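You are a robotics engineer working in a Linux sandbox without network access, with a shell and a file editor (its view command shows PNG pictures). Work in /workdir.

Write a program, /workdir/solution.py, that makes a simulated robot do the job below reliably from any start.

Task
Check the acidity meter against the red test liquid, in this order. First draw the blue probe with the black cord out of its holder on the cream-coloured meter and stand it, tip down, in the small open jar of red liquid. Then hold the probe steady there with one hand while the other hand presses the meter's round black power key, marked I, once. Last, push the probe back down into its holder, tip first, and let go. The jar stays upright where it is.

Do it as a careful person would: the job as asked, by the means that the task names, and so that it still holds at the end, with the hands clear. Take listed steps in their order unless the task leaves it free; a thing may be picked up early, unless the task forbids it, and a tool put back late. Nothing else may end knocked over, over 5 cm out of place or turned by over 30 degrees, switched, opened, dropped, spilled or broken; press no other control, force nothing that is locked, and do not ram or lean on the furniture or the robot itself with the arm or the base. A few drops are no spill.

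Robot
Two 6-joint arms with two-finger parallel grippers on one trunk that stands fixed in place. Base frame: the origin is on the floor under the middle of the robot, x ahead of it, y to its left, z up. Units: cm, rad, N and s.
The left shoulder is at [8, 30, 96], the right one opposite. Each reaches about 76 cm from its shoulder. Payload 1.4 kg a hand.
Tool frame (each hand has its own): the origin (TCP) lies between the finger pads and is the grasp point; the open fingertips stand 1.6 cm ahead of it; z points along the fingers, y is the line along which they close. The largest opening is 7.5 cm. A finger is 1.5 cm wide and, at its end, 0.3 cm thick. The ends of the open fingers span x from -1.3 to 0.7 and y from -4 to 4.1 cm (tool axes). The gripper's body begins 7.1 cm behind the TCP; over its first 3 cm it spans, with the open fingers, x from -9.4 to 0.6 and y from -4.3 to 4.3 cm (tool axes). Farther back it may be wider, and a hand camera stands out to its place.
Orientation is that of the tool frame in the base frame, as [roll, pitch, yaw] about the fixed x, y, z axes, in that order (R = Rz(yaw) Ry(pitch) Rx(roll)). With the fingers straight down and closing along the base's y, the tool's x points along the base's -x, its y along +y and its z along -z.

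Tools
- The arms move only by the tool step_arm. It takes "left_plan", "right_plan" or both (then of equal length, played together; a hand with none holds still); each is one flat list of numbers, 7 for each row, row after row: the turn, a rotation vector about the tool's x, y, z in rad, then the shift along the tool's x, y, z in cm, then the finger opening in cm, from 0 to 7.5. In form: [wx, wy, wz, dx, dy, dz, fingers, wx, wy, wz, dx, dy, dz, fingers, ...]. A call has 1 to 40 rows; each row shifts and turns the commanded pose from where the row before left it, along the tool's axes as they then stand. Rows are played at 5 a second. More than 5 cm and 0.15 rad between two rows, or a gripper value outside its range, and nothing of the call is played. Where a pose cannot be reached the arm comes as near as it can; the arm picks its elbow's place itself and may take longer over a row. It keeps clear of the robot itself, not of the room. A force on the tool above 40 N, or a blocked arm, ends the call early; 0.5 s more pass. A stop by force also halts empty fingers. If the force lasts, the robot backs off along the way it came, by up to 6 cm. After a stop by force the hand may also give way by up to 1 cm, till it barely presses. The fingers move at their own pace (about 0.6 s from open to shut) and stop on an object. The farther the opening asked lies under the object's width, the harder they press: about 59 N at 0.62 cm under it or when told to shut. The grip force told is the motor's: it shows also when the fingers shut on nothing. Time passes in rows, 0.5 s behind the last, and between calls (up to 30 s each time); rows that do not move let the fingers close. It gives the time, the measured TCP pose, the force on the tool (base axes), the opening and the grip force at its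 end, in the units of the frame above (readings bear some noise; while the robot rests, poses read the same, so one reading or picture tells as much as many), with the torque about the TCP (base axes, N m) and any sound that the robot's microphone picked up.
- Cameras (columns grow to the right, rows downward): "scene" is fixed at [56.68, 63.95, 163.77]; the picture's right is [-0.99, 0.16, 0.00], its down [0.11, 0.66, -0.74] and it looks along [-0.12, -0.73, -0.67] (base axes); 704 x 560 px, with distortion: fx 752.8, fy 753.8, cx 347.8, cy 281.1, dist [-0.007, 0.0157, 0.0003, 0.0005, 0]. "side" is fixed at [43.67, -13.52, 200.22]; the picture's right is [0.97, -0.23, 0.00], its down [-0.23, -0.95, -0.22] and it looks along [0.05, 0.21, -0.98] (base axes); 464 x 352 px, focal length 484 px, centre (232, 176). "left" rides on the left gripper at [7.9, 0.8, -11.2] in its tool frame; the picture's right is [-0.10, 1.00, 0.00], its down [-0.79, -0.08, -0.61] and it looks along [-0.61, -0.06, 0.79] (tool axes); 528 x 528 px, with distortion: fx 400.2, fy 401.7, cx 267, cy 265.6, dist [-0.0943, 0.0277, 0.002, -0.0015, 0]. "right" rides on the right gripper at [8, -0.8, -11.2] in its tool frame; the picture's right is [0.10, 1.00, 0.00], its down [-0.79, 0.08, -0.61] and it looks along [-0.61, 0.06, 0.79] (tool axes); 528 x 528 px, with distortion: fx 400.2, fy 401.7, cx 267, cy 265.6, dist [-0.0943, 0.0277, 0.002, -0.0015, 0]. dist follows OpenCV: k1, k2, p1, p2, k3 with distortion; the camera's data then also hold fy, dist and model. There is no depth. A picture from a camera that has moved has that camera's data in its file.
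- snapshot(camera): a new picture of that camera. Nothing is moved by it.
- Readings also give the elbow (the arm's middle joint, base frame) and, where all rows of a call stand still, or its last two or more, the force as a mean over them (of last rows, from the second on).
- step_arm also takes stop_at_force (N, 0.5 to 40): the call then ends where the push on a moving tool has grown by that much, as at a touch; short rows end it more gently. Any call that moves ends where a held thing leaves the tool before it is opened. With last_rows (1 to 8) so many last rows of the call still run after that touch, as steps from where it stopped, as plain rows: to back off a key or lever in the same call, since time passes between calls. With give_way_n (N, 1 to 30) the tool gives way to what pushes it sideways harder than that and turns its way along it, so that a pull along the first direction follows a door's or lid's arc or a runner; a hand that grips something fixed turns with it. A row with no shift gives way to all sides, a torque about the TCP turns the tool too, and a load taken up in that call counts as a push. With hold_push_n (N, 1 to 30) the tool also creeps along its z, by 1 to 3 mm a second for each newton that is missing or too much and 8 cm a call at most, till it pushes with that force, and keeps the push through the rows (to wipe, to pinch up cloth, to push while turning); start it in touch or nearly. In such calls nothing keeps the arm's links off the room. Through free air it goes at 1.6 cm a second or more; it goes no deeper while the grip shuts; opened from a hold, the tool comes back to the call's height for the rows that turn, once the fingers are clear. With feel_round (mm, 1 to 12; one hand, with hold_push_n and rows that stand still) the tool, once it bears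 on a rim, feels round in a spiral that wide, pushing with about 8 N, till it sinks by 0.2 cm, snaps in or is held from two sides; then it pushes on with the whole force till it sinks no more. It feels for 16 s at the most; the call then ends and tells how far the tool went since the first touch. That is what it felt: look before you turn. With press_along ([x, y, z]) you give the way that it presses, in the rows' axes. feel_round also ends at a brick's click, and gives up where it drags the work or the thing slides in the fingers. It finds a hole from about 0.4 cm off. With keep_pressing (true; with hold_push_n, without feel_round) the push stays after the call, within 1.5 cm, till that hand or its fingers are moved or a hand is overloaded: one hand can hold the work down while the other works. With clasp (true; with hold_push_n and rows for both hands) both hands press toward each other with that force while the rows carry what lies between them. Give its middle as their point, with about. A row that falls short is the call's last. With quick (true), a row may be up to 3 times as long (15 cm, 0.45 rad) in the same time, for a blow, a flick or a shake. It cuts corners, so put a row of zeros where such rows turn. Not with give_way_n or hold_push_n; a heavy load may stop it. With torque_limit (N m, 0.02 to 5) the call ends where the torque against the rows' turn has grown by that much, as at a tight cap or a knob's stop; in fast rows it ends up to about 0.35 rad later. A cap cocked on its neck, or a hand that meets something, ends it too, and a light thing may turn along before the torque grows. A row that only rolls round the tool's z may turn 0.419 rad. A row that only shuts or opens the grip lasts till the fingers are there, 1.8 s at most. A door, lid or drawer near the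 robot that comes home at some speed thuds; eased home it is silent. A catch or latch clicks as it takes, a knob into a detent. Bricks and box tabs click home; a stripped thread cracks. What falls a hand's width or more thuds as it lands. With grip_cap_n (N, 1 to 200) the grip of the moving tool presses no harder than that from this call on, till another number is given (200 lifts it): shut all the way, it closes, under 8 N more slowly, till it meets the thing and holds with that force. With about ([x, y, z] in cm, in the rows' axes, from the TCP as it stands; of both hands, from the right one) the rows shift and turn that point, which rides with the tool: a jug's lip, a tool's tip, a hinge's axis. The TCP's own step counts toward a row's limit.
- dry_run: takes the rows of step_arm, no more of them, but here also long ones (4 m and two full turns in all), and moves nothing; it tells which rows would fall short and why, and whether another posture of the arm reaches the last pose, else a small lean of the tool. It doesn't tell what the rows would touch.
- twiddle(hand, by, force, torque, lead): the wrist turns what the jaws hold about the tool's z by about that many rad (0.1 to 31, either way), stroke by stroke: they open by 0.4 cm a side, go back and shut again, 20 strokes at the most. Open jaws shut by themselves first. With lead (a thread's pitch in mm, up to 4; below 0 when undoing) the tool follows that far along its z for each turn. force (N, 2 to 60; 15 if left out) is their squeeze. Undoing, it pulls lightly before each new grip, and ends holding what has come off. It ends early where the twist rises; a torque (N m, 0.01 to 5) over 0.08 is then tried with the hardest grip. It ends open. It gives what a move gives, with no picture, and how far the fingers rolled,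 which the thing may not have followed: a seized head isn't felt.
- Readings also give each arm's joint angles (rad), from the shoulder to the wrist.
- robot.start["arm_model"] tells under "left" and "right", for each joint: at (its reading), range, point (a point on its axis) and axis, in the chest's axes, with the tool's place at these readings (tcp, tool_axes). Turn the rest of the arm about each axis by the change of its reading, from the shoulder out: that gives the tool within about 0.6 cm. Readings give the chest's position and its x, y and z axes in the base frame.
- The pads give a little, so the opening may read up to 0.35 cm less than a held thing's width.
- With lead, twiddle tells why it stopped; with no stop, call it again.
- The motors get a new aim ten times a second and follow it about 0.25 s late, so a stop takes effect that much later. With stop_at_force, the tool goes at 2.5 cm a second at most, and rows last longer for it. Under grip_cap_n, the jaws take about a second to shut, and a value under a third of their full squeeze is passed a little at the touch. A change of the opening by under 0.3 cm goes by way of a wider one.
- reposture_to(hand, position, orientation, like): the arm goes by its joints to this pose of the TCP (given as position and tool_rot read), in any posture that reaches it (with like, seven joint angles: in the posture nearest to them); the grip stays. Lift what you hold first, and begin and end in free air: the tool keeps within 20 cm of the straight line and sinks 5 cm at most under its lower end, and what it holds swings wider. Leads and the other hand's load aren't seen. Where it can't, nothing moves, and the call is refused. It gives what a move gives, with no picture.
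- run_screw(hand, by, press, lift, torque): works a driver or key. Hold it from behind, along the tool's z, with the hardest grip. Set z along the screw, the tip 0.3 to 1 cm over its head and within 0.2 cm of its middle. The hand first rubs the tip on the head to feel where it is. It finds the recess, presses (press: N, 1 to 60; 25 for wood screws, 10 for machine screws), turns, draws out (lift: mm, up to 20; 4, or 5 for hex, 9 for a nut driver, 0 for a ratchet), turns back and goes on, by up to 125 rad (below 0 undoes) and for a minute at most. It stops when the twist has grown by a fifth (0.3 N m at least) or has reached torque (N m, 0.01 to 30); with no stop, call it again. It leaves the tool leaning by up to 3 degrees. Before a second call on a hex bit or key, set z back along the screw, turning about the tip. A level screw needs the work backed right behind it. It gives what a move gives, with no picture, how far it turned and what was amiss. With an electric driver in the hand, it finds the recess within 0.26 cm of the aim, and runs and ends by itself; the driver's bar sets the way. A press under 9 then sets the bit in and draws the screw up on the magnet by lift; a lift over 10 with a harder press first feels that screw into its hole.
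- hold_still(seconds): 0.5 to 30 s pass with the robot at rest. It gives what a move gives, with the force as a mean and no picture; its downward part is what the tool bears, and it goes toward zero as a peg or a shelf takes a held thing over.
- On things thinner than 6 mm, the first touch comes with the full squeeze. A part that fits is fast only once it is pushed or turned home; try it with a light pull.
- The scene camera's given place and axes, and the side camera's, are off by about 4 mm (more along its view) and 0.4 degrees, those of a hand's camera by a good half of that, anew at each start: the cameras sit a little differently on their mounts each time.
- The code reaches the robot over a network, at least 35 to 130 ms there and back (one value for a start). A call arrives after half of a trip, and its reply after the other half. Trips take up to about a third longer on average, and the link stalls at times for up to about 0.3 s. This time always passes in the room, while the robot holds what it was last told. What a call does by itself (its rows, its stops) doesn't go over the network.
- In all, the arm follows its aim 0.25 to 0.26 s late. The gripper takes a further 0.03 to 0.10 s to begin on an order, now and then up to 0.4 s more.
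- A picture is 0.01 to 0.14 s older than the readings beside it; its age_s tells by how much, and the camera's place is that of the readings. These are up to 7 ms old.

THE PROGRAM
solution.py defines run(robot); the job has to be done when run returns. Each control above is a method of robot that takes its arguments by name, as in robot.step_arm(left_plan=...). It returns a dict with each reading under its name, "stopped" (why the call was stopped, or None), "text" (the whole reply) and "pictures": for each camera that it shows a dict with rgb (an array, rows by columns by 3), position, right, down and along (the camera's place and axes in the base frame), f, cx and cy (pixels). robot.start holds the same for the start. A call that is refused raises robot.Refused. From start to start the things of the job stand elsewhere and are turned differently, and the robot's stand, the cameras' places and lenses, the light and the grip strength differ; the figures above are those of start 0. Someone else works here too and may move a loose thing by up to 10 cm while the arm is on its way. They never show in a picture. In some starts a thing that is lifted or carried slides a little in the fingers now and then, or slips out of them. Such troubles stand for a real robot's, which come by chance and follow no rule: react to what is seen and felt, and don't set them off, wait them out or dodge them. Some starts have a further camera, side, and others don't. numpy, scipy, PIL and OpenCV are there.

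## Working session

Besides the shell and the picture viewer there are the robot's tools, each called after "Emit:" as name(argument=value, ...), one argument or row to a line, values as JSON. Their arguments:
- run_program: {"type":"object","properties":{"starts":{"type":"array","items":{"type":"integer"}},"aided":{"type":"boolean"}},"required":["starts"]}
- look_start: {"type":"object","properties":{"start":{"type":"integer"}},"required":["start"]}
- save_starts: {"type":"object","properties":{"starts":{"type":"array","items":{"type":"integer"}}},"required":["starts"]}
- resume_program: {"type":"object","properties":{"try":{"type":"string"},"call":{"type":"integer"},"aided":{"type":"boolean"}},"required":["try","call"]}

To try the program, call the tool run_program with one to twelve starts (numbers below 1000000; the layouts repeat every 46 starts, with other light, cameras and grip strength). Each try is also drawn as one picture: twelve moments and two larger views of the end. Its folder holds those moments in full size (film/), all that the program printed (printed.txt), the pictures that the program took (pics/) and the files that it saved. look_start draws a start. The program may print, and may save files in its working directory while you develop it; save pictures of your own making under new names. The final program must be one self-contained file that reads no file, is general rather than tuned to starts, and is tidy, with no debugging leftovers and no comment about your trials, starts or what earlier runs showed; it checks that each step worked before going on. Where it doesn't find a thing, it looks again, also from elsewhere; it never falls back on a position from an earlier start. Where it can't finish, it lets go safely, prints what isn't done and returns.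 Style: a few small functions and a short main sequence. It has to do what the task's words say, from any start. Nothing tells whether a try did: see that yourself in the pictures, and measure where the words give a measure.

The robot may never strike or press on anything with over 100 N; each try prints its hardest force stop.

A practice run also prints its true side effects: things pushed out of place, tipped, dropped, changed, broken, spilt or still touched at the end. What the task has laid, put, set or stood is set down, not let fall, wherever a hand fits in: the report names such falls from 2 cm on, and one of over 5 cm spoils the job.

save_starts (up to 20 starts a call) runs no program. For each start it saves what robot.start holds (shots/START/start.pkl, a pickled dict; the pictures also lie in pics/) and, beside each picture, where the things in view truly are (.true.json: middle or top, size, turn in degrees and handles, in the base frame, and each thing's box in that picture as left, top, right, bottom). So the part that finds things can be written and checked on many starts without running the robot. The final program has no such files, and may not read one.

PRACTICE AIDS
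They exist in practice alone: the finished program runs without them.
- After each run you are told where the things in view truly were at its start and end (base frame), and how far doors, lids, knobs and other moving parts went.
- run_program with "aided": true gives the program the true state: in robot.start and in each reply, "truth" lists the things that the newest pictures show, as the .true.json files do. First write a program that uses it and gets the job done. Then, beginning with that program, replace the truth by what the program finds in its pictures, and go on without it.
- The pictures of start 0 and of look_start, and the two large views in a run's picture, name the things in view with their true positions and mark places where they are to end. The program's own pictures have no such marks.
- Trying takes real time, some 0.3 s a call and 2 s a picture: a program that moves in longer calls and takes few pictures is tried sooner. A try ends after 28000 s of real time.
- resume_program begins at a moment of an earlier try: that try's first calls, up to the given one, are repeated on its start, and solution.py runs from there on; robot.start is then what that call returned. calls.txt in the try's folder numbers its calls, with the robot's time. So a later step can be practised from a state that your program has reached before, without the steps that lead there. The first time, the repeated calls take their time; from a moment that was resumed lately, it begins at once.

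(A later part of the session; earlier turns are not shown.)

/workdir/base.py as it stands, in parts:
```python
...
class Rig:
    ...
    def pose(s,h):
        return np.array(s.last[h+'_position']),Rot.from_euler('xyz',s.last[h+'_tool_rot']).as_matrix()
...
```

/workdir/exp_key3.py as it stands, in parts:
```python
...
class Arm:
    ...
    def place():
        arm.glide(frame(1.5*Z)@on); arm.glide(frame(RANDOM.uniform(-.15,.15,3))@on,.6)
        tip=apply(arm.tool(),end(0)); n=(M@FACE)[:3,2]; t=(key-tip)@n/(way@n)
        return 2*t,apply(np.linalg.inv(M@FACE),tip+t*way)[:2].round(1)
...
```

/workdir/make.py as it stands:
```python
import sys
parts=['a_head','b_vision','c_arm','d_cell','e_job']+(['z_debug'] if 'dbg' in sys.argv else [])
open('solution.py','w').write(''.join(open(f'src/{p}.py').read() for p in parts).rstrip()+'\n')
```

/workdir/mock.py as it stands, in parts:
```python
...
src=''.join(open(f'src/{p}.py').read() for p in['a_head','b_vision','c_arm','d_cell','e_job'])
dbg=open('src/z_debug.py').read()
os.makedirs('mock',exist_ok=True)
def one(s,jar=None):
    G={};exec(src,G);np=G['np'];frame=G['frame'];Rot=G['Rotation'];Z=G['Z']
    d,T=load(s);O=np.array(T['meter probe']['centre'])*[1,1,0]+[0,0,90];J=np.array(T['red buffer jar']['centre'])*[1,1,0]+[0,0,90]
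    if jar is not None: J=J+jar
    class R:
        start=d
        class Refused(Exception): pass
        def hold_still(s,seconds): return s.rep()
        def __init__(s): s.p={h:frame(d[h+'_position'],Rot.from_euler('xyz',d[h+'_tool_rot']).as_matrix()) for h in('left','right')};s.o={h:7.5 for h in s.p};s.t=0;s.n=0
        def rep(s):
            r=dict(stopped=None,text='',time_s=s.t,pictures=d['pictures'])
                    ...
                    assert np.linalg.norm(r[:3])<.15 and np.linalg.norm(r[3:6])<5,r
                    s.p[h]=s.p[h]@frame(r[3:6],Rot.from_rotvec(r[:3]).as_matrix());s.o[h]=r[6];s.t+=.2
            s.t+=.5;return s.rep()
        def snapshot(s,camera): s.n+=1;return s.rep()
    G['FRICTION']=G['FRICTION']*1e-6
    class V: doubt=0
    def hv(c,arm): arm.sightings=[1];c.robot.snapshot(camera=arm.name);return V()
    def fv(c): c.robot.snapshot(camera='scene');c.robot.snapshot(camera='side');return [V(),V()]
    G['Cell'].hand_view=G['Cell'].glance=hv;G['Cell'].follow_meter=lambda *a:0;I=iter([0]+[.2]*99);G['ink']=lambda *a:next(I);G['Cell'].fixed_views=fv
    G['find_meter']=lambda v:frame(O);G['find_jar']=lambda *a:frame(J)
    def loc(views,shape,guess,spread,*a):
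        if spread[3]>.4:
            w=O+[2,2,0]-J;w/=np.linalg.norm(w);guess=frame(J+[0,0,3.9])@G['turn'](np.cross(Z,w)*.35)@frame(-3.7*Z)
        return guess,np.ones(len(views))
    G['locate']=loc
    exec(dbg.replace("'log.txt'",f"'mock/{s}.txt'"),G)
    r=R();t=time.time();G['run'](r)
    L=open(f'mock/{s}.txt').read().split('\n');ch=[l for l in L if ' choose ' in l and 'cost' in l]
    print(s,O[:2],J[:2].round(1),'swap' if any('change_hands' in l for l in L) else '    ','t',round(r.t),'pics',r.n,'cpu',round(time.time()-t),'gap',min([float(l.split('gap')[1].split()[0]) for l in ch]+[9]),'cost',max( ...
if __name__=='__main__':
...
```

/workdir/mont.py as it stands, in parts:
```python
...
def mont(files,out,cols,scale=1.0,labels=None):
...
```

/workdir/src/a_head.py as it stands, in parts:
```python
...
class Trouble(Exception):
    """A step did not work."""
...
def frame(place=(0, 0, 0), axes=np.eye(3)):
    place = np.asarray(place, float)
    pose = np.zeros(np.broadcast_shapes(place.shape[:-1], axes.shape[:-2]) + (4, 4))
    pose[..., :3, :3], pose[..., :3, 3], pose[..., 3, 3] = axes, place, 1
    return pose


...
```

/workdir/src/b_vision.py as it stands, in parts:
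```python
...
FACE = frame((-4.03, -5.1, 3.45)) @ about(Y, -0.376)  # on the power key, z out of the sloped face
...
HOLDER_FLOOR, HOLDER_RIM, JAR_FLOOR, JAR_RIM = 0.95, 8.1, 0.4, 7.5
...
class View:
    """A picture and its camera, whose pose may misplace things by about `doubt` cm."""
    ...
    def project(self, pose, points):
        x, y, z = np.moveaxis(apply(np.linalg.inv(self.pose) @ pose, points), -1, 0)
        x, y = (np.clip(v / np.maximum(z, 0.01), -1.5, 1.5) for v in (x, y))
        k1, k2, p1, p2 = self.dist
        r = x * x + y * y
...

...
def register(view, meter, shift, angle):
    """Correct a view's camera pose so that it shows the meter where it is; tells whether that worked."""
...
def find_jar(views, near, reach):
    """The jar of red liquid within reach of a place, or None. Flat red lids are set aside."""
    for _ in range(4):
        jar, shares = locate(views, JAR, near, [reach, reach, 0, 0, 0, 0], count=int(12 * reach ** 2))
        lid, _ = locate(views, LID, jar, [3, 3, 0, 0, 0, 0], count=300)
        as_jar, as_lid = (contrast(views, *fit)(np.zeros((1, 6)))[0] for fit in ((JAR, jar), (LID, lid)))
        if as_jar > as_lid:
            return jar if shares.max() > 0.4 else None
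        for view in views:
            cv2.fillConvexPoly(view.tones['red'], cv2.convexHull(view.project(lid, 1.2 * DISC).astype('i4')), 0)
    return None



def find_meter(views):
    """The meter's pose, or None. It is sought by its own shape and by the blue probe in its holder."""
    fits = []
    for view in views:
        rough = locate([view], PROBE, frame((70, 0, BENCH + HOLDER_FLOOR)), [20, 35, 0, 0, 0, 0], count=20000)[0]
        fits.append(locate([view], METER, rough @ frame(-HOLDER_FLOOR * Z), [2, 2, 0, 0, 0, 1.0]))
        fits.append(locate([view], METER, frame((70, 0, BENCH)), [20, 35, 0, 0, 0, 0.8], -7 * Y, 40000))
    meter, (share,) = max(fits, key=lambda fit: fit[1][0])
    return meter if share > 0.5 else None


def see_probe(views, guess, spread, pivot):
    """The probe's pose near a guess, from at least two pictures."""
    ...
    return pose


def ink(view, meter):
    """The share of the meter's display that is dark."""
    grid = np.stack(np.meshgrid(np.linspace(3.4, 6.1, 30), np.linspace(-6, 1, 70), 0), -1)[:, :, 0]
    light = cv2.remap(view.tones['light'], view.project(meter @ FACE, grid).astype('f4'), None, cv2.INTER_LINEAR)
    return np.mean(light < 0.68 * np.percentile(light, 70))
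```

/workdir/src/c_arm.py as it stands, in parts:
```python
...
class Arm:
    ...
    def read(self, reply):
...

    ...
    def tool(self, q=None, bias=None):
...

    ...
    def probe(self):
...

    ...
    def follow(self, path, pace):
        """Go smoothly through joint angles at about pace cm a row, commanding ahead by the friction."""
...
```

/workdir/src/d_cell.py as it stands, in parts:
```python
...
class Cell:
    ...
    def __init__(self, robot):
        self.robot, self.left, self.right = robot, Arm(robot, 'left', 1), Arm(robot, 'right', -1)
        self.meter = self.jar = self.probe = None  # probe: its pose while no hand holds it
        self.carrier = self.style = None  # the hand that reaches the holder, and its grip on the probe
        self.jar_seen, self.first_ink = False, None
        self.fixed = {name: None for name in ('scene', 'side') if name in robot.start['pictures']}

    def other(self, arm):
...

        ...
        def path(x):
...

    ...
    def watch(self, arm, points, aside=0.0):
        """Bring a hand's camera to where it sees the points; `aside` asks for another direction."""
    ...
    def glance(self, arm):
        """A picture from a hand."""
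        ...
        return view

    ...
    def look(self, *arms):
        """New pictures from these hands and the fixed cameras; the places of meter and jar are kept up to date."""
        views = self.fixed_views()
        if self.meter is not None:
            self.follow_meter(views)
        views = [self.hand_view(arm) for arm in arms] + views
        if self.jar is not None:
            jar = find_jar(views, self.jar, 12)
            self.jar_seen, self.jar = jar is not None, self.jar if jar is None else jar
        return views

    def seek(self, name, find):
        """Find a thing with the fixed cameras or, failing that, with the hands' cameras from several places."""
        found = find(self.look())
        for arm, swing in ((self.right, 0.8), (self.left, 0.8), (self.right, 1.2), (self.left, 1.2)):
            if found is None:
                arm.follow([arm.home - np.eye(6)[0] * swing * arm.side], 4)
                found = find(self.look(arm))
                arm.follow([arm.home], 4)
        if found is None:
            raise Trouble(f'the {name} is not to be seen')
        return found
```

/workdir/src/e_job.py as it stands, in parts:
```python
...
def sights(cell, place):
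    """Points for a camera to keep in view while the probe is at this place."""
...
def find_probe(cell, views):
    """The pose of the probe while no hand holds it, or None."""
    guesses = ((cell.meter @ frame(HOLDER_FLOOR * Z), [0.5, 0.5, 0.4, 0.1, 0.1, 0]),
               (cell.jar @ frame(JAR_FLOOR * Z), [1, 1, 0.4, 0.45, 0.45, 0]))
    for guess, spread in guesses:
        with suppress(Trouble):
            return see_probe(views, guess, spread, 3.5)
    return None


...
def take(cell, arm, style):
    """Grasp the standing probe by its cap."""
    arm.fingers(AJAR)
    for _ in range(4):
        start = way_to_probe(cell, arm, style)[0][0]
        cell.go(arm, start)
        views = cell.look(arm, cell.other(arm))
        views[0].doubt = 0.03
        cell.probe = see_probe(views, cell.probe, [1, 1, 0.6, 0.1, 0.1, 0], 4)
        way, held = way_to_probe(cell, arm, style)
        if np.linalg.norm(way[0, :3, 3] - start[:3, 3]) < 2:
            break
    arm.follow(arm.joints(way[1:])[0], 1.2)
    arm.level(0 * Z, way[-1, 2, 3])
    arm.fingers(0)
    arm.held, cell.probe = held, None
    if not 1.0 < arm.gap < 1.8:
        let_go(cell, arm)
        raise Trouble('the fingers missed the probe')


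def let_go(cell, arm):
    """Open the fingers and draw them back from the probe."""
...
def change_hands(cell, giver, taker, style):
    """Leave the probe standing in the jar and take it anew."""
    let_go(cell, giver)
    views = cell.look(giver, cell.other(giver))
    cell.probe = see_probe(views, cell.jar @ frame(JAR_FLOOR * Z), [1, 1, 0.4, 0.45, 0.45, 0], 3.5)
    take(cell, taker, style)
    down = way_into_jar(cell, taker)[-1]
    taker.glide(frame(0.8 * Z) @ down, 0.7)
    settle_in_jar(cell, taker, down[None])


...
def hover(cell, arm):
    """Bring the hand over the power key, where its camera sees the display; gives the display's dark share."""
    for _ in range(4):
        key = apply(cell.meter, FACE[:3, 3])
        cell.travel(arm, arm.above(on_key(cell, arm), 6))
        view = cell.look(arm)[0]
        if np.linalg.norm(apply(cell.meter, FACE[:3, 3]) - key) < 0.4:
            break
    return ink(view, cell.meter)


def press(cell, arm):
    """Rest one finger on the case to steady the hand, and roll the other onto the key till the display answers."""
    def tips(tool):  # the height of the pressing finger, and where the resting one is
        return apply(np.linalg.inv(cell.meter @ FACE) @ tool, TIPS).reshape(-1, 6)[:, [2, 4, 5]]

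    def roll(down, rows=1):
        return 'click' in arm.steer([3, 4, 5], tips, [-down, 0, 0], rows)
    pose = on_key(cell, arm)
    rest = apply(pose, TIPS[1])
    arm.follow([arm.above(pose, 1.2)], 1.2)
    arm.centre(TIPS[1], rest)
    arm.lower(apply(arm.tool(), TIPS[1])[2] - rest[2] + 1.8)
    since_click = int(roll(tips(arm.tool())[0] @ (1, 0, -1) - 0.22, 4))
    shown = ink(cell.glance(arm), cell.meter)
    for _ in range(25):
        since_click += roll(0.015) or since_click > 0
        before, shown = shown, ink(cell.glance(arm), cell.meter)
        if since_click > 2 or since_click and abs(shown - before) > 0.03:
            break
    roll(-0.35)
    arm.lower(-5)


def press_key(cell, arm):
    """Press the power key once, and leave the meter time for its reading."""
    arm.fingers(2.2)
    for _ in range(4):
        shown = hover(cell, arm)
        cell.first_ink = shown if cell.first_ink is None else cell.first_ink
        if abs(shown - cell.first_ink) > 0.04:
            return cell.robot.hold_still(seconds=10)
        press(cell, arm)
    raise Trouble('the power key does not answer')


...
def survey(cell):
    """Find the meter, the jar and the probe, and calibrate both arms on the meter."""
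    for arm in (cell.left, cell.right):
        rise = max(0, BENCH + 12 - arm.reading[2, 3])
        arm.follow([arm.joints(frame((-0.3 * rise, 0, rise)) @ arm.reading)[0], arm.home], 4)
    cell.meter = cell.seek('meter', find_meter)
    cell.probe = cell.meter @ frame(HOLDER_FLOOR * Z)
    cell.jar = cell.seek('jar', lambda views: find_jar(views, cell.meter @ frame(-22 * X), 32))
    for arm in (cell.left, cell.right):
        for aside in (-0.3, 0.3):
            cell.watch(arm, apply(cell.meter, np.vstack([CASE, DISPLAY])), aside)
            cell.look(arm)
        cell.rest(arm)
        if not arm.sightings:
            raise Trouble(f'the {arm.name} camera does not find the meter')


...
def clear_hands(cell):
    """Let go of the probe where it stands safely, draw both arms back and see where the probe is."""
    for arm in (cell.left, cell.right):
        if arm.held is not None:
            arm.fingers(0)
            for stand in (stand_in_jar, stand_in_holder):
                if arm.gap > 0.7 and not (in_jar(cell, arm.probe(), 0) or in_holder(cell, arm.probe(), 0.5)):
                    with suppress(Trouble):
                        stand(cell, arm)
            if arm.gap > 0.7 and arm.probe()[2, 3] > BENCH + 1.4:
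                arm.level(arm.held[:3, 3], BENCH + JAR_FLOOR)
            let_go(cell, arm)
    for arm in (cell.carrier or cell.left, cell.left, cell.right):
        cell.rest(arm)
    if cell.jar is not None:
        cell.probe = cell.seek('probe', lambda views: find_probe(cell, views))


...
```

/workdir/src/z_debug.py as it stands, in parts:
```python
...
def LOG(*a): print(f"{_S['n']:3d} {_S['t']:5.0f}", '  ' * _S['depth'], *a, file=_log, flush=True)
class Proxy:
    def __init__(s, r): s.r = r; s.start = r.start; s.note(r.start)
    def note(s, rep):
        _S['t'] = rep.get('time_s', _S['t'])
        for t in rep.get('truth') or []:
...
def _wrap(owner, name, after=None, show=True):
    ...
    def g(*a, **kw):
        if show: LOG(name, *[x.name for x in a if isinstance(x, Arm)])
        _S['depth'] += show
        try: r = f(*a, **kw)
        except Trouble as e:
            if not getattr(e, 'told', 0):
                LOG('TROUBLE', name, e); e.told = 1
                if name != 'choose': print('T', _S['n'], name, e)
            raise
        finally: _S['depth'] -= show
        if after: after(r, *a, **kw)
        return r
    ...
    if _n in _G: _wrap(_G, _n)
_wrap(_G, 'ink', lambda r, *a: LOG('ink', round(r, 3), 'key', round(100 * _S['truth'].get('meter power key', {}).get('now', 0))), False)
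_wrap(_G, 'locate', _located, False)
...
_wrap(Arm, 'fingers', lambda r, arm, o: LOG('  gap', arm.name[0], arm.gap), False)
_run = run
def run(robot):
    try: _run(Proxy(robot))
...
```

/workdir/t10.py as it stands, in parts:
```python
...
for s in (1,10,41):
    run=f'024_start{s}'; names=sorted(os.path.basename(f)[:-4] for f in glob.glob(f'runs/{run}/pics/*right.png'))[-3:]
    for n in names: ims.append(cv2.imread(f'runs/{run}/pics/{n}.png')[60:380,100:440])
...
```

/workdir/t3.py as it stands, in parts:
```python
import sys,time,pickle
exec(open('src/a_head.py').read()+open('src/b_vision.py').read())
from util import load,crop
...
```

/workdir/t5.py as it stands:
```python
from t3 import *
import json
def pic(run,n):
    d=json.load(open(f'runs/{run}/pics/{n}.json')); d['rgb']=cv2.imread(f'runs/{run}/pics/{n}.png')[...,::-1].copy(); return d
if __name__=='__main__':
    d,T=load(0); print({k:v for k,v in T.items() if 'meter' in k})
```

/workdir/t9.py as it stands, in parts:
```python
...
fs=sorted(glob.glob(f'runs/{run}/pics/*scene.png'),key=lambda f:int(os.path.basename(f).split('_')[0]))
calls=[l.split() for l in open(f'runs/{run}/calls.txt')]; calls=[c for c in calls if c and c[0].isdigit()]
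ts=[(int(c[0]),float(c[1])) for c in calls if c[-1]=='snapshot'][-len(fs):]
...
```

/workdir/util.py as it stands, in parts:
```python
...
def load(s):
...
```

View /workdir/m.png

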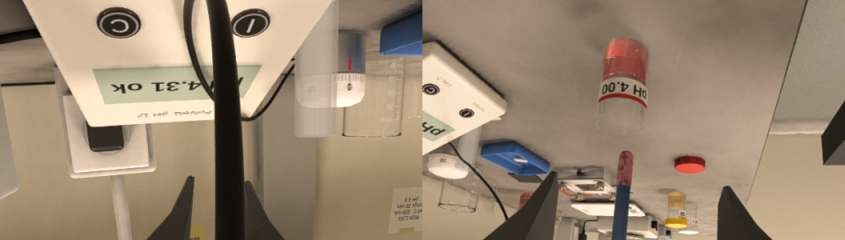

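```bash
cd /workdir; cat > t11.py <<'E'
from t5 import *
import glob,os,re
def strokes(view, meter):
    grid = np.stack(np.meshgrid(np.linspace(3.9, 5.6, 16), np.linspace(-6.1, 1.1, 110), 0), -1)[:, :, 0]
    light = cv2.remap(view.tones['light'], view.project(meter @ FACE, grid).astype('f4'), None, cv2.INTER_LINEAR)
    dark = light < 0.68 * np.percentile(light, 75)
    return np.diff(dark, axis=0).sum() / 32, light
ims=[]
for s in (3,4,9,10,14,17,28,12):
    run=f'026_start{s}'; d,T=load(s); M=frame(np.array(T['meter probe']['centre'])*[1,1,0]+[0,0,90])
    calls=[l.split('\t') for l in open(f'runs/{run}/calls.txt')]
    names=sorted(os.path.basename(f)[:-4] for f in glob.glob(f'runs/{run}/pics/*right.png'))
    # the press = longest run of right pictures 2 apart
    idx=[int(n[:3]) for n in names]; k=next(i for i in range(len(idx)-3) if idx[i+1]-idx[i]==2 and idx[i+2]-idx[i+1]==2)
    j=k
    while idx[j+1]-idx[j]<=3: j+=1
    v=View(pic(run,names[k-1]),.2); p0=v.pose.copy(); ok=register(v,M,2.5,.11); C=np.linalg.inv(p0)@v.pose
    out=[];L=[]
    for n in names[k-1:j+2]:
        v=View(pic(run,n),.2); v.pose=v.pose@C; r,l=strokes(v,M); out.append(round(r,1)); L.append(l)
    print(s,ok,*out); ims+=[cv2.resize(np.clip(l.T,0,255).astype('u1'),(220,48))[...,None].repeat(3,2) for l in (L[0],L[-3],L[-2],L[-1])]
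mont(ims,'m.png',4)
E
OMP_NUM_THREADS=1 python t11.py
```

```text
3 True 0.0 1.5 1.5 1.4 1.3 1.3 1.3 1.2 1.1 1.1 1.0 1.0 4.5 5.0
4 True 0.0 1.5 1.5 1.5 1.5 1.4 1.4 1.3 1.2 1.1 1.0 1.0 5.2 5.6
9 False 1.0 1.0 1.0 1.0 1.0 1.0 1.0 1.0 1.0 1.0 1.0 0.9 1.5
10 True 0.0 1.5 1.5 1.5 1.5 1.5 1.5 1.5 1.5 1.5 1.5 4.8 5.0
14 False 0.2 1.1 1.0 1.0 1.0 1.0 1.0 1.0 1.0 1.0 1.0 1.0 1.0 0.2
17 True 0.0 1.5 1.5 1.5 1.5 1.5 1.5 1.5 1.5 1.5 5.6 5.0
28 False 1.5 1.5 1.5 1.5 1.5 1.5 1.5 1.3 1.2 1.7
12 True 0.0 1.5 1.5 1.5 1.5 1.5 1.4 1.3 1.3 1.2 6.1 4.7
```

View /workdir/m.png

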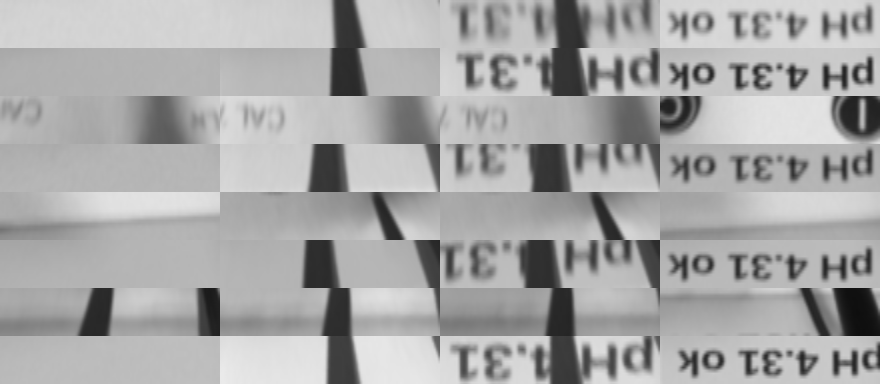

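```bash
cd /workdir; python - <<'E'
import re,glob,numpy as np
num=lambda s:np.array(s.split(),float)
R=[]
for f in sorted(glob.glob('runs/02[16]_start*/log.txt')):
    for l in open(f):
        m=re.match(r'\s*(\d+).* jar (None|\[(.*?)\]) \[(.*?)\] TRUE \[(.*?)\] tilt (\d+)',l)
        if m and m[2]!='None' and int(m[6])<5:
            s=np.sort(np.r_[num(m[4]),0])[::-1]; R.append((np.linalg.norm(num(m[3])-num(m[5])[:2]),s[0],s[1],s.sum()))
R=np.array(R);print(len(R))
for lo,hi in((0,.5),(.5,.6),(.6,.7),(.7,.85),(.85,1.1),(1.1,9)):
    k=(R[:,3]>=lo)&(R[:,3]<hi);print('sum',lo,hi,k.sum(),np.sort(R[k,0])[-4:].round(1))
E
```

```text
334
sum 0 0.5 6 [0.1 0.2 0.3 1.9]
sum 0.5 0.6 9 [0.2 0.3 0.4 9. ]
sum 0.6 0.7 15 [0.2 0.3 0.5 1.7]
sum 0.7 0.85 17 [0.2 0.2 0.2 0.3]
sum 0.85 1.1 59 [0.3 0.4 0.4 0.4]
sum 1.1 9 228 [0.3 0.3 0.3 0.3]
```

```bash
cd /workdir; python - <<'E'
p='src/b_vision.py'; s=open(p).read()
i=s.index('def ink(')
s=s[:i]+'''def strokes(view, meter):
    """How many dark strokes a line across the meter's display meets. Writing has five, the cord or a finger one."""
    grid = np.stack(np.meshgrid(np.linspace(3.9, 5.6, 16), np.linspace(-6.1, 1.1, 110), 0), -1)[:, :, 0]
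    light = cv2.remap(view.tones['light'], view.project(meter @ FACE, grid).astype('f4'), None, cv2.INTER_LINEAR)
    return np.diff(light < 0.7 * np.percentile(light, 75), axis=0).sum(0).mean() / 2
'''
s=s.replace('''            return jar if shares.max() > 0.4 else None
''','''            unmoved = np.linalg.norm(jar - near) < 0.6
            return jar if shares.max() > 0.4 and (unmoved or shares.sum() > 0.7) else None
''')
open(p,'w').write(s)

p='src/d_cell.py'; s=open(p).read()
s=s.replace("self.jar_seen, self.first_ink = False, None","self.jar_seen, self.was_on = False, None")
open(p,'w').write(s)

p='src/e_job.py'; s=open(p).read()
s=s.replace("gives the display's dark share.","tells whether that is on.")
s=s.replace("    return ink(view, cell.meter)\n","    return strokes(view, cell.meter) > 3\n")
s=s.replace("ink(cell.glance(arm), cell.meter)","strokes(cell.glance(arm), cell.meter)").replace("abs(shown - before) > 0.03","abs(shown - before) > 1.2")
s=s.replace('''        shown = hover(cell, arm)
        cell.first_ink = shown if cell.first_ink is None else cell.first_ink
        if abs(shown - cell.first_ink) > 0.04:
            return cell.robot.hold_still(seconds=10)
''','''        on = hover(cell, arm)
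        cell.was_on = on if cell.was_on is None else cell.was_on
        if on != cell.was_on:
            return cell.robot.hold_still(seconds=6)
''')
s=s.replace("[0.5, 0.5, 0.4, 0.1, 0.1, 0]","[0.8, 0.8, 0.5, 0.1, 0.1, 0]").replace("[1, 1, 0.4, 0.45, 0.45, 0]))\n    for guess","[1.2, 1.2, 0.4, 0.45, 0.45, 0]))\n    for guess")
s=s.replace('''        cell.probe = see_probe(views, cell.probe, [1, 1, 0.6, 0.1, 0.1, 0], 4)
''','''        cell.probe = find_probe(cell, views)
''')
s=s.replace('''    """The pose of the probe while no hand holds it, or None."""''','''    """The pose of the probe while no hand holds it."""''')
s=s.replace('''            return see_probe(views, guess, spread, 3.5)
    return None
''','''            return see_probe(views, guess, spread, 3.5)
    raise Trouble('the probe is not to be seen')
''')
s=s.replace('''    let_go(cell, giver)
    views = cell.look(giver, cell.other(giver))
    cell.probe = see_probe(views, cell.jar @ frame(JAR_FLOOR * Z), [1, 1, 0.4, 0.45, 0.45, 0], 3.5)
''','''    let_go(cell, giver)
    if giver is not taker:
        cell.probe = find_probe(cell, cell.look(giver, taker))
        cell.watch(giver, sights(cell, cell.jar[:3, 3]), 0.3 * taker.side)
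    cell.probe = find_probe(cell, cell.look(giver, cell.other(giver)))
''')
s=s.replace("cell.seek('probe', lambda views: find_probe(cell, views))","cell.seek(lambda views: find_probe(cell, views))")
s=s.replace("cell.seek('meter', find_meter)","cell.seek(find_meter)").replace("cell.seek('jar', lambda","cell.seek(lambda")
open(p,'w').write(s)

p='src/b_vision.py'; s=open(p).read()
s=s.replace('''    """The jar of red liquid within reach of a place, or None. Flat red lids are set aside."""''','''    """The pose of the jar of red liquid, within reach of a place. Flat red lids are set aside."""''')
s=s.replace('''            unmoved = np.linalg.norm(jar - near) < 0.6
            return jar if shares.max() > 0.4 and (unmoved or shares.sum() > 0.7) else None
''','''            if shares.max() > 0.4 and (shares.sum() > 0.7 or np.linalg.norm(jar - near) < 0.6):
                return jar
            break
''')
s=s.replace('''astype('i4')), 0)
    return None
''','''astype('i4')), 0)
    raise Trouble('the jar is not to be seen')
''')
s=s.replace('''"""The meter's pose, or None. It is''','''"""The meter's pose. It is''')
s=s.replace("    return meter if share > 0.5 else None\n","    if share < 0.5:\n        raise Trouble('the meter is not to be seen')\n    return meter\n")
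open(p,'w').write(s)

p='src/d_cell.py'; s=open(p).read()
s=s.replace('''            jar = find_jar(views, self.jar, 12)
            self.jar_seen, self.jar = jar is not None, self.jar if jar is None else jar
''','''            self.jar_seen = False
            with suppress(Trouble):
                self.jar, self.jar_seen = find_jar(views, self.jar, 12), True
''')
i=s.index('    def seek(')
s=s[:i]+'''    def seek(self, find):
        """Find a thing with the fixed cameras or, failing that, with the hands' cameras from several places."""
        for arm, swing in ((self.left, 0), (self.right, 0.8), (self.left, 0.8), (self.right, 1.2), (self.left, 1.2)):
            if swing:
                arm.follow([arm.home - np.eye(6)[0] * swing * arm.side], 4)
            views = self.look(arm) if swing else self.look()
            if swing:
                arm.follow([arm.home], 4)
            try:
                return find(views)
            except Trouble as trouble:
                failure = trouble
        raise failure


'''
open(p,'w').write(s)
p='src/z_debug.py'; s=open(p).read()
s=s.replace("_wrap(_G, 'ink', lambda r, *a: LOG('ink', round(r, 3)","_wrap(_G, 'see_held', lambda r, c, arm, *a: LOG('held', (np.linalg.inv(r) @ arm.tool())[:3, 3], 'pitch', round(np.degrees(np.arcsin(-(np.linalg.inv(r) @ arm.tool())[2, 2]))), 'gap', arm.gap), False)\n_wrap(_G, 'strokes', lambda r, *a: LOG('ink', round(r, 1)")
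s=s.replace("LOG('TROUBLE', name, e); e.told = 1\n                if name != 'choose': print('T', _S['n'], name, e)","LOG('TROUBLE', name, e, _S.get('jshare') if name == 'find_jar' else ''); e.told = 1")
s=s.replace("_run = run\n","_wrap(_G, 'clear_hands', lambda r, *a: print('cleared', _S['n']), False)\n_run = run\n")
open(p,'w').write(s)
p='mock.py'; s=open(p).read()
s=s.replace("I=iter([0]+[.2]*99);G['ink']=","I=iter([0]+[5]*99);G['strokes']=")
s=s.replace("""        if spread[3]>.4:
""","""        if spread[3]<.2 and spread[2]<1 and np.hypot(*(G['_S']['cell'].probe[:2,3]-O[:2]))>3: return guess,np.zeros(len(views))
        if spread[3]>.4:
""").replace("if 'TROUBLE' in l][:4]","if 'TROUBLE' in l and 'see_probe' not in l][:4]")
open(p,'w').write(s)
E
export OMP_NUM_THREADS=1 OPENBLAS_NUM_THREADS=1; cat > t12.py <<'E'
from t3 import *
bad=[]
for s in range(int(sys.argv[1]),60,2):
    d,T=load(s); O=np.array(T['meter probe']['centre'])*[1,1,0]+[0,0,90]; J=np.array(T['red buffer jar']['centre'])
    for cams in (('scene','side'),('scene',)):
        V=[View(d['pictures'][c],.7) for c in cams]
        for v in V: register(v,frame(O),1.2,.016)
        try:
            e=np.linalg.norm(find_jar(V,frame(O-22*X),32)[:2,3]-J[:2])
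            if e>.8: bad.append(f'{s}/{len(cams)}:{e:.1f}')
        except Trouble: bad.append(f'{s}/{len(cams)}:-')
print(*bad)
E
(python t12.py 0 & python t12.py 1; wait); (python mock.py 9 4 & python mock.py 41 3; wait)
```

```text
30/1:-
1/1:- 13/1:- 17/2:- 17/1:- 29/1:- 33/1:- 39/1:- 49/1:- 51/1:- 53/2:1.4 53/1:1.6 59/1:-
cleared 231
41 [ 68.5 -22.4] [ 50.  -10.7] swap t 317 pics 122 cpu 8 gap 0.7 cost 24.0 [' choose the left arm has no room there ']
cleared 231
9 [73.5 -7.4] [57.5  2.2] swap t 324 pics 122 cpu 10 gap 0.6 cost 24.3 []
cleared 234
3 [78.5 -2.4] [44.4  5.5] swap t 339 pics 122 cpu 11 gap 0.6 cost 91.0 []
cleared 232
4 [73.5 -7.4] [60.6 -1.9] swap t 324 pics 122 cpu 10 gap 0.7 cost 24.3 [' choose the left arm has no room there ']
```

```bash
cd /workdir; python - <<'E'
p='src/z_debug.py'; s=open(p).read()
s=s.replace("def __init__(s, r): s.r = r; s.start = r.start; s.note(r.start)","""def __init__(s, r):
        s.r = r; s.start = dict(r.start); s.note(r.start)
        if round(100 * r.start['left_position'][0]) % 2: s.start['pictures'] = {k: v for k, v in r.start['pictures'].items() if k != 'side'}; print('no side')""")
s=s.replace("lambda r, *a: print('cleared', _S['n'])","lambda r, *a: print('cleared', _S['n'], end=' ')")
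open(p,'w').write(s)
E
python make.py dbg
```

```text
(no output)
```

Emit:
run_program(
  starts=[99,103,105,107,108,110,111,112,113,114,115,116],
  aided=true,
)

```text
start 99: the program ran to its end; ended at 415 s after 235 calls; force stops 0; side effects: none; picture: runs/027_start99/film.png
truly, at the start (base frame, cm): meter probe middle [78.5, -2.4, 98.5], turned -90.0 degrees; red buffer jar middle [49.3, 6.2, 93.7], turned 41.0 degrees; meter power key middle [74.5, -7.5, 93.4], slid to -0.0 (shut 0.0, open 0.2); probe holder top [78.5, -2.4, 90.9], turned -90.0 degrees; red screw cap middle [52.0, 19.0, 90.7], turned -90.0 degrees; yellow buffer jar middle [57.0, 40.0, 93.7], turned -90.0 degrees; yellow screw cap middle [57.0, 40.0, 97.1], turned -90.0 degrees; sample jar middle [55.0, 50.0, 93.7], turned -90.0 degrees; white screw cap middle [55.0, 50.0, 97.1], turned -90.0 degrees; current knob middle [69.1, -33.0, 93.6], turned to 0.0 degrees (shut 0.0, open 270.0); thumb nut middle [69.5, 30.0, 93.3], turned -90.0 degrees; output key middle [70.0, -27.4, 93.6], slid to -0.0 (shut 0.0, open 0.2); supply power switch middle [69.8, -23.8, 93.5], turned to -12.0 degrees (shut -12.0, open 12.0); thumb nut middle [69.5, 22.0, 93.3], turned -90.0 degrees; counter zero key middle [70.0, -34.2, 98.3], slid to -0.0 (shut 0.0, open 0.2); green test lead middle [63.6, -46.7, 109.5]
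truly, at the end (base frame, cm): meter probe middle [78.8, -2.4, 98.5], turned -111.0 degrees; red buffer jar middle [49.4, 6.2, 93.7], turned 41.0 degrees; meter power key middle [74.6, -7.4, 93.4], slid to -0.0 (shut 0.0, open 0.2); probe holder top [78.6, -2.3, 90.9], turned -90.0 degrees; tube clamp lever middle [47.4, -58.5, 101.0], turned to -0.0 degrees (shut 0.0, open 70.0); pump inlet tube middle [46.5, -57.2, 93.3]; tube connector middle [44.7, -57.9, 90.7], turned -52.0 degrees; white screw cap middle [55.0, 50.0, 97.1], turned -90.0 degrees; pump track shoe middle [48.4, -64.5, 99.5], slid to -0.0 (shut 0.0, open 0.6); yellow screw cap middle [57.0, 40.0, 97.1], turned -90.0 degrees; pump rotor middle [48.7, -64.4, 96.2], turned to 0.0 degrees (shut 0.0, open 360.0); sample jar middle [55.0, 50.0, 93.7], turned -90.0 degrees; yellow buffer jar middle [57.0, 40.0, 93.7], turned -90.0 degrees; flow cell middle [50.1, -69.7, 114.3], turned -90.0 degrees; green test lead middle [63.6, -46.7, 109.5]; pump speed knob middle [53.8, -66.6, 104.1], turned to 135.0 degrees (shut 0.0, open 270.0)
truly, parts that move: meter power key slides from 0 (shut) to 2 (open) mm: -0 at the start, -0 to 0.6 on the way, -0 at the end; current knob turns from 0 (shut) to 270 (open) degrees: 0 at the start, 0 to 0 on the way, 0 at the end; output key slides from 0 (shut) to 2 (open) mm: -0 at the start, -0 to -0 on the way, -0 at the end; supply power switch turns from -12 (shut) to 12 (open) degrees: -12 at the start, -12 to -12 on the way, -12 at the end; counter zero key slides from 0 (shut) to 2 (open) mm: -0 at the start, -0 to -0 on the way, -0 at the end; calibration key slides from 0 (shut) to 2 (open) mm: -0 at the start, -0 to -0 on the way, -0 at the end; dial turns from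 0 (shut) to 355 (open) degrees: 0 at the start, 0 to 0 on the way, 0 at the end; tube clamp lever turns from 0 (shut) to 70 (open) degrees: -0 at the start, -0 to -0 on the way, -0 at the end
cleared 235

start 103: the program ran to its end; ended at 164 s after 71 calls; force stops 0; side effects: none; picture: runs/027_start103/film.png
truly, at the start (base frame, cm): meter probe middle [73.5, -7.4, 98.5], turned -90.0 degrees; red buffer jar middle [60.1, -2.9, 93.7], turned -131.0 degrees; meter power key middle [69.5, -12.5, 93.4], slid to -0.0 (shut 0.0, open 0.2); probe holder top [73.5, -7.4, 90.9], turned -90.0 degrees; yellow buffer jar middle [52.0, 35.0, 93.7], turned -90.0 degrees; red screw cap middle [47.0, 14.0, 90.7], turned -90.0 degrees; yellow screw cap middle [52.0, 35.0, 97.1], turned -90.0 degrees; sample jar middle [50.0, 45.0, 93.7], turned -90.0 degrees; white screw cap middle [50.0, 45.0, 97.1], turned -90.0 degrees; supply power switch middle [64.8, -28.8, 93.5], turned to -12.0 degrees (shut -12.0, open 12.0); thumb nut middle [64.5, 25.0, 93.3], turned -90.0 degrees; current knob middle [64.1, -38.0, 93.6], turned to 0.0 degrees (shut 0.0, open 270.0); output key middle [65.0, -32.4, 93.6], slid to -0.0 (shut 0.0, open 0.2); thumb nut middle [64.5, 17.0, 93.3], turned -90.0 degrees; counter zero key middle [65.0, -39.2, 98.3], slid to -0.0 (shut 0.0, open 0.2); bench scale tare button middle [66.1, 42.6, 91.9], slid to -0.0 (shut 0.0, open 0.2)
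truly, at the end (base frame, cm): meter probe middle [59.9, -3.0, 97.9], turned -81.0 degrees; red buffer jar middle [60.1, -2.9, 93.7], turned -131.0 degrees; meter power key middle [69.5, -12.5, 93.4], slid to -0.0 (shut 0.0, open 0.2); probe holder top [73.5, -7.4, 90.9], turned -90.0 degrees; white screw cap middle [50.0, 45.0, 97.1], turned -90.0 degrees; tube clamp lever middle [42.4, -63.5, 101.0], turned to -0.0 degrees (shut 0.0, open 70.0); yellow screw cap middle [52.0, 35.0, 97.1], turned -90.0 degrees; sample jar middle [50.0, 45.0, 93.7], turned -90.0 degrees; pump direction switch middle [46.3, -64.5, 103.9], turned to 0.0 degrees (shut -25.0, open 25.0); pump inlet tube middle [41.5, -62.2, 93.3]; yellow buffer jar middle [52.0, 35.0, 93.7], turned -90.0 degrees; tube connector middle [39.7, -62.9, 90.7], turned -52.0 degrees; green test lead middle [58.6, -51.7, 109.5]; pump track shoe middle [43.4, -69.5, 99.5], slid to -0.0 (shut 0.0, open 0.6); pump rotor middle [43.7, -69.4, 96.2], turned to 0.0 degrees (shut 0.0, open 360.0); flow cell middle [45.1, -74.7, 114.3], turned -90.0 degrees
truly, parts that move: meter power key slides from 0 (shut) to 2 (open) mm: -0 at the start, -0 to -0 on the way, -0 at the end; supply power switch turns from -12 (shut) to 12 (open) degrees: -12 at the start, -12 to -12 on the way, -12 at the end; current knob turns from 0 (shut) to 270 (open) degrees: 0 at the start, 0 to 0 on the way, 0 at the end; output key slides from 0 (shut) to 2 (open) mm: -0 at the start, -0 to -0 on the way, -0 at the end; counter zero key slides from 0 (shut) to 2 (open) mm: -0 at the start, -0 to -0 on the way, -0 at the end; bench scale tare button slides from 0 (shut) to 2 (open) mm: -0 at the start, -0 to -0 on the way, -0 at the end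; calibration key slides from 0 (shut) to 2 (open) mm: -0 at the start, -0 to -0 on the way, -0 at the end; dial turns from 0 (shut) to 355 (open) degrees: 0 at the start, 0 to 0 on the way, 0 at the end
no side
EXC IndexError('index -2 is out of bounds for axis 0 with size 1')

start 105: the program ran to its end; ended at 300 s after 140 calls; force stops 0; side effects: none; picture: runs/027_start105/film.png
truly, at the start (base frame, cm): meter probe middle [68.5, 7.6, 98.5], turned -90.0 degrees; red buffer jar middle [37.4, 21.4, 93.7], turned -136.0 degrees; meter power key middle [64.5, 2.5, 93.4], slid to -0.0 (shut 0.0, open 0.2); probe holder top [68.5, 7.6, 90.9], turned -90.0 degrees; tube clamp lever middle [37.4, -48.5, 101.0], turned to -0.0 degrees (shut 0.0, open 70.0); pump inlet tube middle [36.5, -47.2, 93.3]; red screw cap middle [42.0, 29.0, 90.7], turned -90.0 degrees; tube connector middle [34.7, -47.9, 90.7], turned -52.0 degrees; pump track shoe middle [38.4, -54.5, 99.5], slid to -0.0 (shut 0.0, open 0.6); pump rotor middle [38.7, -54.4, 96.2], turned to 0.0 degrees (shut 0.0, open 360.0); feed tube middle [32.4, -62.0, 94.7]; cell feed line middle [39.4, -61.7, 102.2]; tube connector middle [38.7, -61.7, 97.0], turned -96.0 degrees; flow cell middle [40.1, -59.7, 114.3], turned -90.0 degrees; peristaltic pump middle [46.4, -52.0, 98.2], turned -73.0 degrees; yellow screw cap middle [47.0, 50.0, 97.1], turned -90.0 degrees
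truly, at the end (base frame, cm): meter probe middle [68.4, 7.7, 98.5], turned -89.0 degrees; red buffer jar middle [37.4, 21.4, 93.7], turned -136.0 degrees; meter power key middle [64.5, 2.6, 93.4], slid to -0.0 (shut 0.0, open 0.2); probe holder top [68.5, 7.7, 90.9], turned -90.0 degrees; tube clamp lever middle [37.4, -48.5, 101.0], turned to -0.0 degrees (shut 0.0, open 70.0); pump direction switch middle [41.3, -49.5, 103.9], turned to 0.0 degrees (shut -25.0, open 25.0); green crocodile clip middle [43.8, -55.4, 118.7], turned -90.0 degrees; pump track shoe middle [38.4, -54.5, 99.5], slid to -0.0 (shut 0.0, open 0.6); pump inlet tube middle [36.5, -47.2, 93.3]; flow cell middle [40.1, -59.7, 114.3], turned -90.0 degrees; tube connector middle [34.7, -47.9, 90.7], turned -52.0 degrees; pump rotor middle [38.7, -54.4, 96.2], turned to 0.0 degrees (shut 0.0, open 360.0); pump speed knob middle [43.8, -56.6, 104.1], turned to 135.0 degrees (shut 0.0, open 270.0); yellow crocodile clip middle [39.2, -63.0, 119.6], turned -90.0 degrees; cell feed line middle [39.4, -61.7, 102.2]; green test lead middle [53.6, -36.7, 109.5]
truly, parts that move: meter power key slides from 0 (shut) to 2 (open) mm: -0 at the start, -0 to 0.6 on the way, -0 at the end; tube clamp lever turns from 0 (shut) to 70 (open) degrees: -0 at the start, -0 to -0 on the way, -0 at the end; pump track shoe slides from 0 (shut) to 6 (open) mm: -0 at the start, -0 to -0 on the way, -0 at the end; pump rotor turns from 0 (shut) to 360 (open) degrees: 0 at the start, 0 to 0 on the way, 0 at the end; pump direction switch turns from -25 (shut) to 25 (open) degrees: 0 at the start, 0 to 0 on the way, 0 at the end; calibration key slides from 0 (shut) to 2 (open) mm: -0 at the start, -0 to -0 on the way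, -0 at the end; dial turns from 0 (shut) to 355 (open) degrees: 0 at the start, 0 to 0 on the way, 0 at the end; supply power switch turns from -12 (shut) to 12 (open) degrees: -12 at the start, -12 to -12 on the way, -12 at the end
no side
EXC IndexError('index -2 is out of bounds for axis 0 with size 1')

start 107: the program ran to its end; ended at 286 s after 158 calls; force stops 0; side effects: none; picture: runs/027_start107/film.png
truly, at the start (base frame, cm): meter probe middle [68.5, -12.4, 98.5], turned -90.0 degrees; red buffer jar middle [40.0, -13.8, 93.7], turned 42.0 degrees; meter power key middle [64.5, -17.5, 93.4], slid to -0.0 (shut 0.0, open 0.2); probe holder top [68.5, -12.4, 90.9], turned -90.0 degrees; yellow screw cap middle [47.0, 30.0, 97.1], turned -90.0 degrees; white screw cap middle [45.0, 40.0, 97.1], turned -90.0 degrees; yellow buffer jar middle [47.0, 30.0, 93.7], turned -90.0 degrees; sample jar middle [45.0, 40.0, 93.7], turned -90.0 degrees; tube clamp lever middle [37.4, -68.5, 101.0], turned to -0.0 degrees (shut 0.0, open 70.0); red screw cap middle [42.0, 9.0, 90.7], turned -90.0 degrees; green test lead middle [53.6, -56.7, 109.5]; thumb nut middle [59.5, 20.0, 93.3], turned -90.0 degrees; peristaltic pump middle [46.4, -72.0, 98.2], turned -73.0 degrees; thumb nut middle [59.5, 12.0, 93.3], turned -90.0 degrees; salt-crusted titanium electrode middle [62.7, 28.8, 90.0], turned -98.0 degrees; tube fitting middle [63.5, 21.0, 91.2], turned -90.0 degrees
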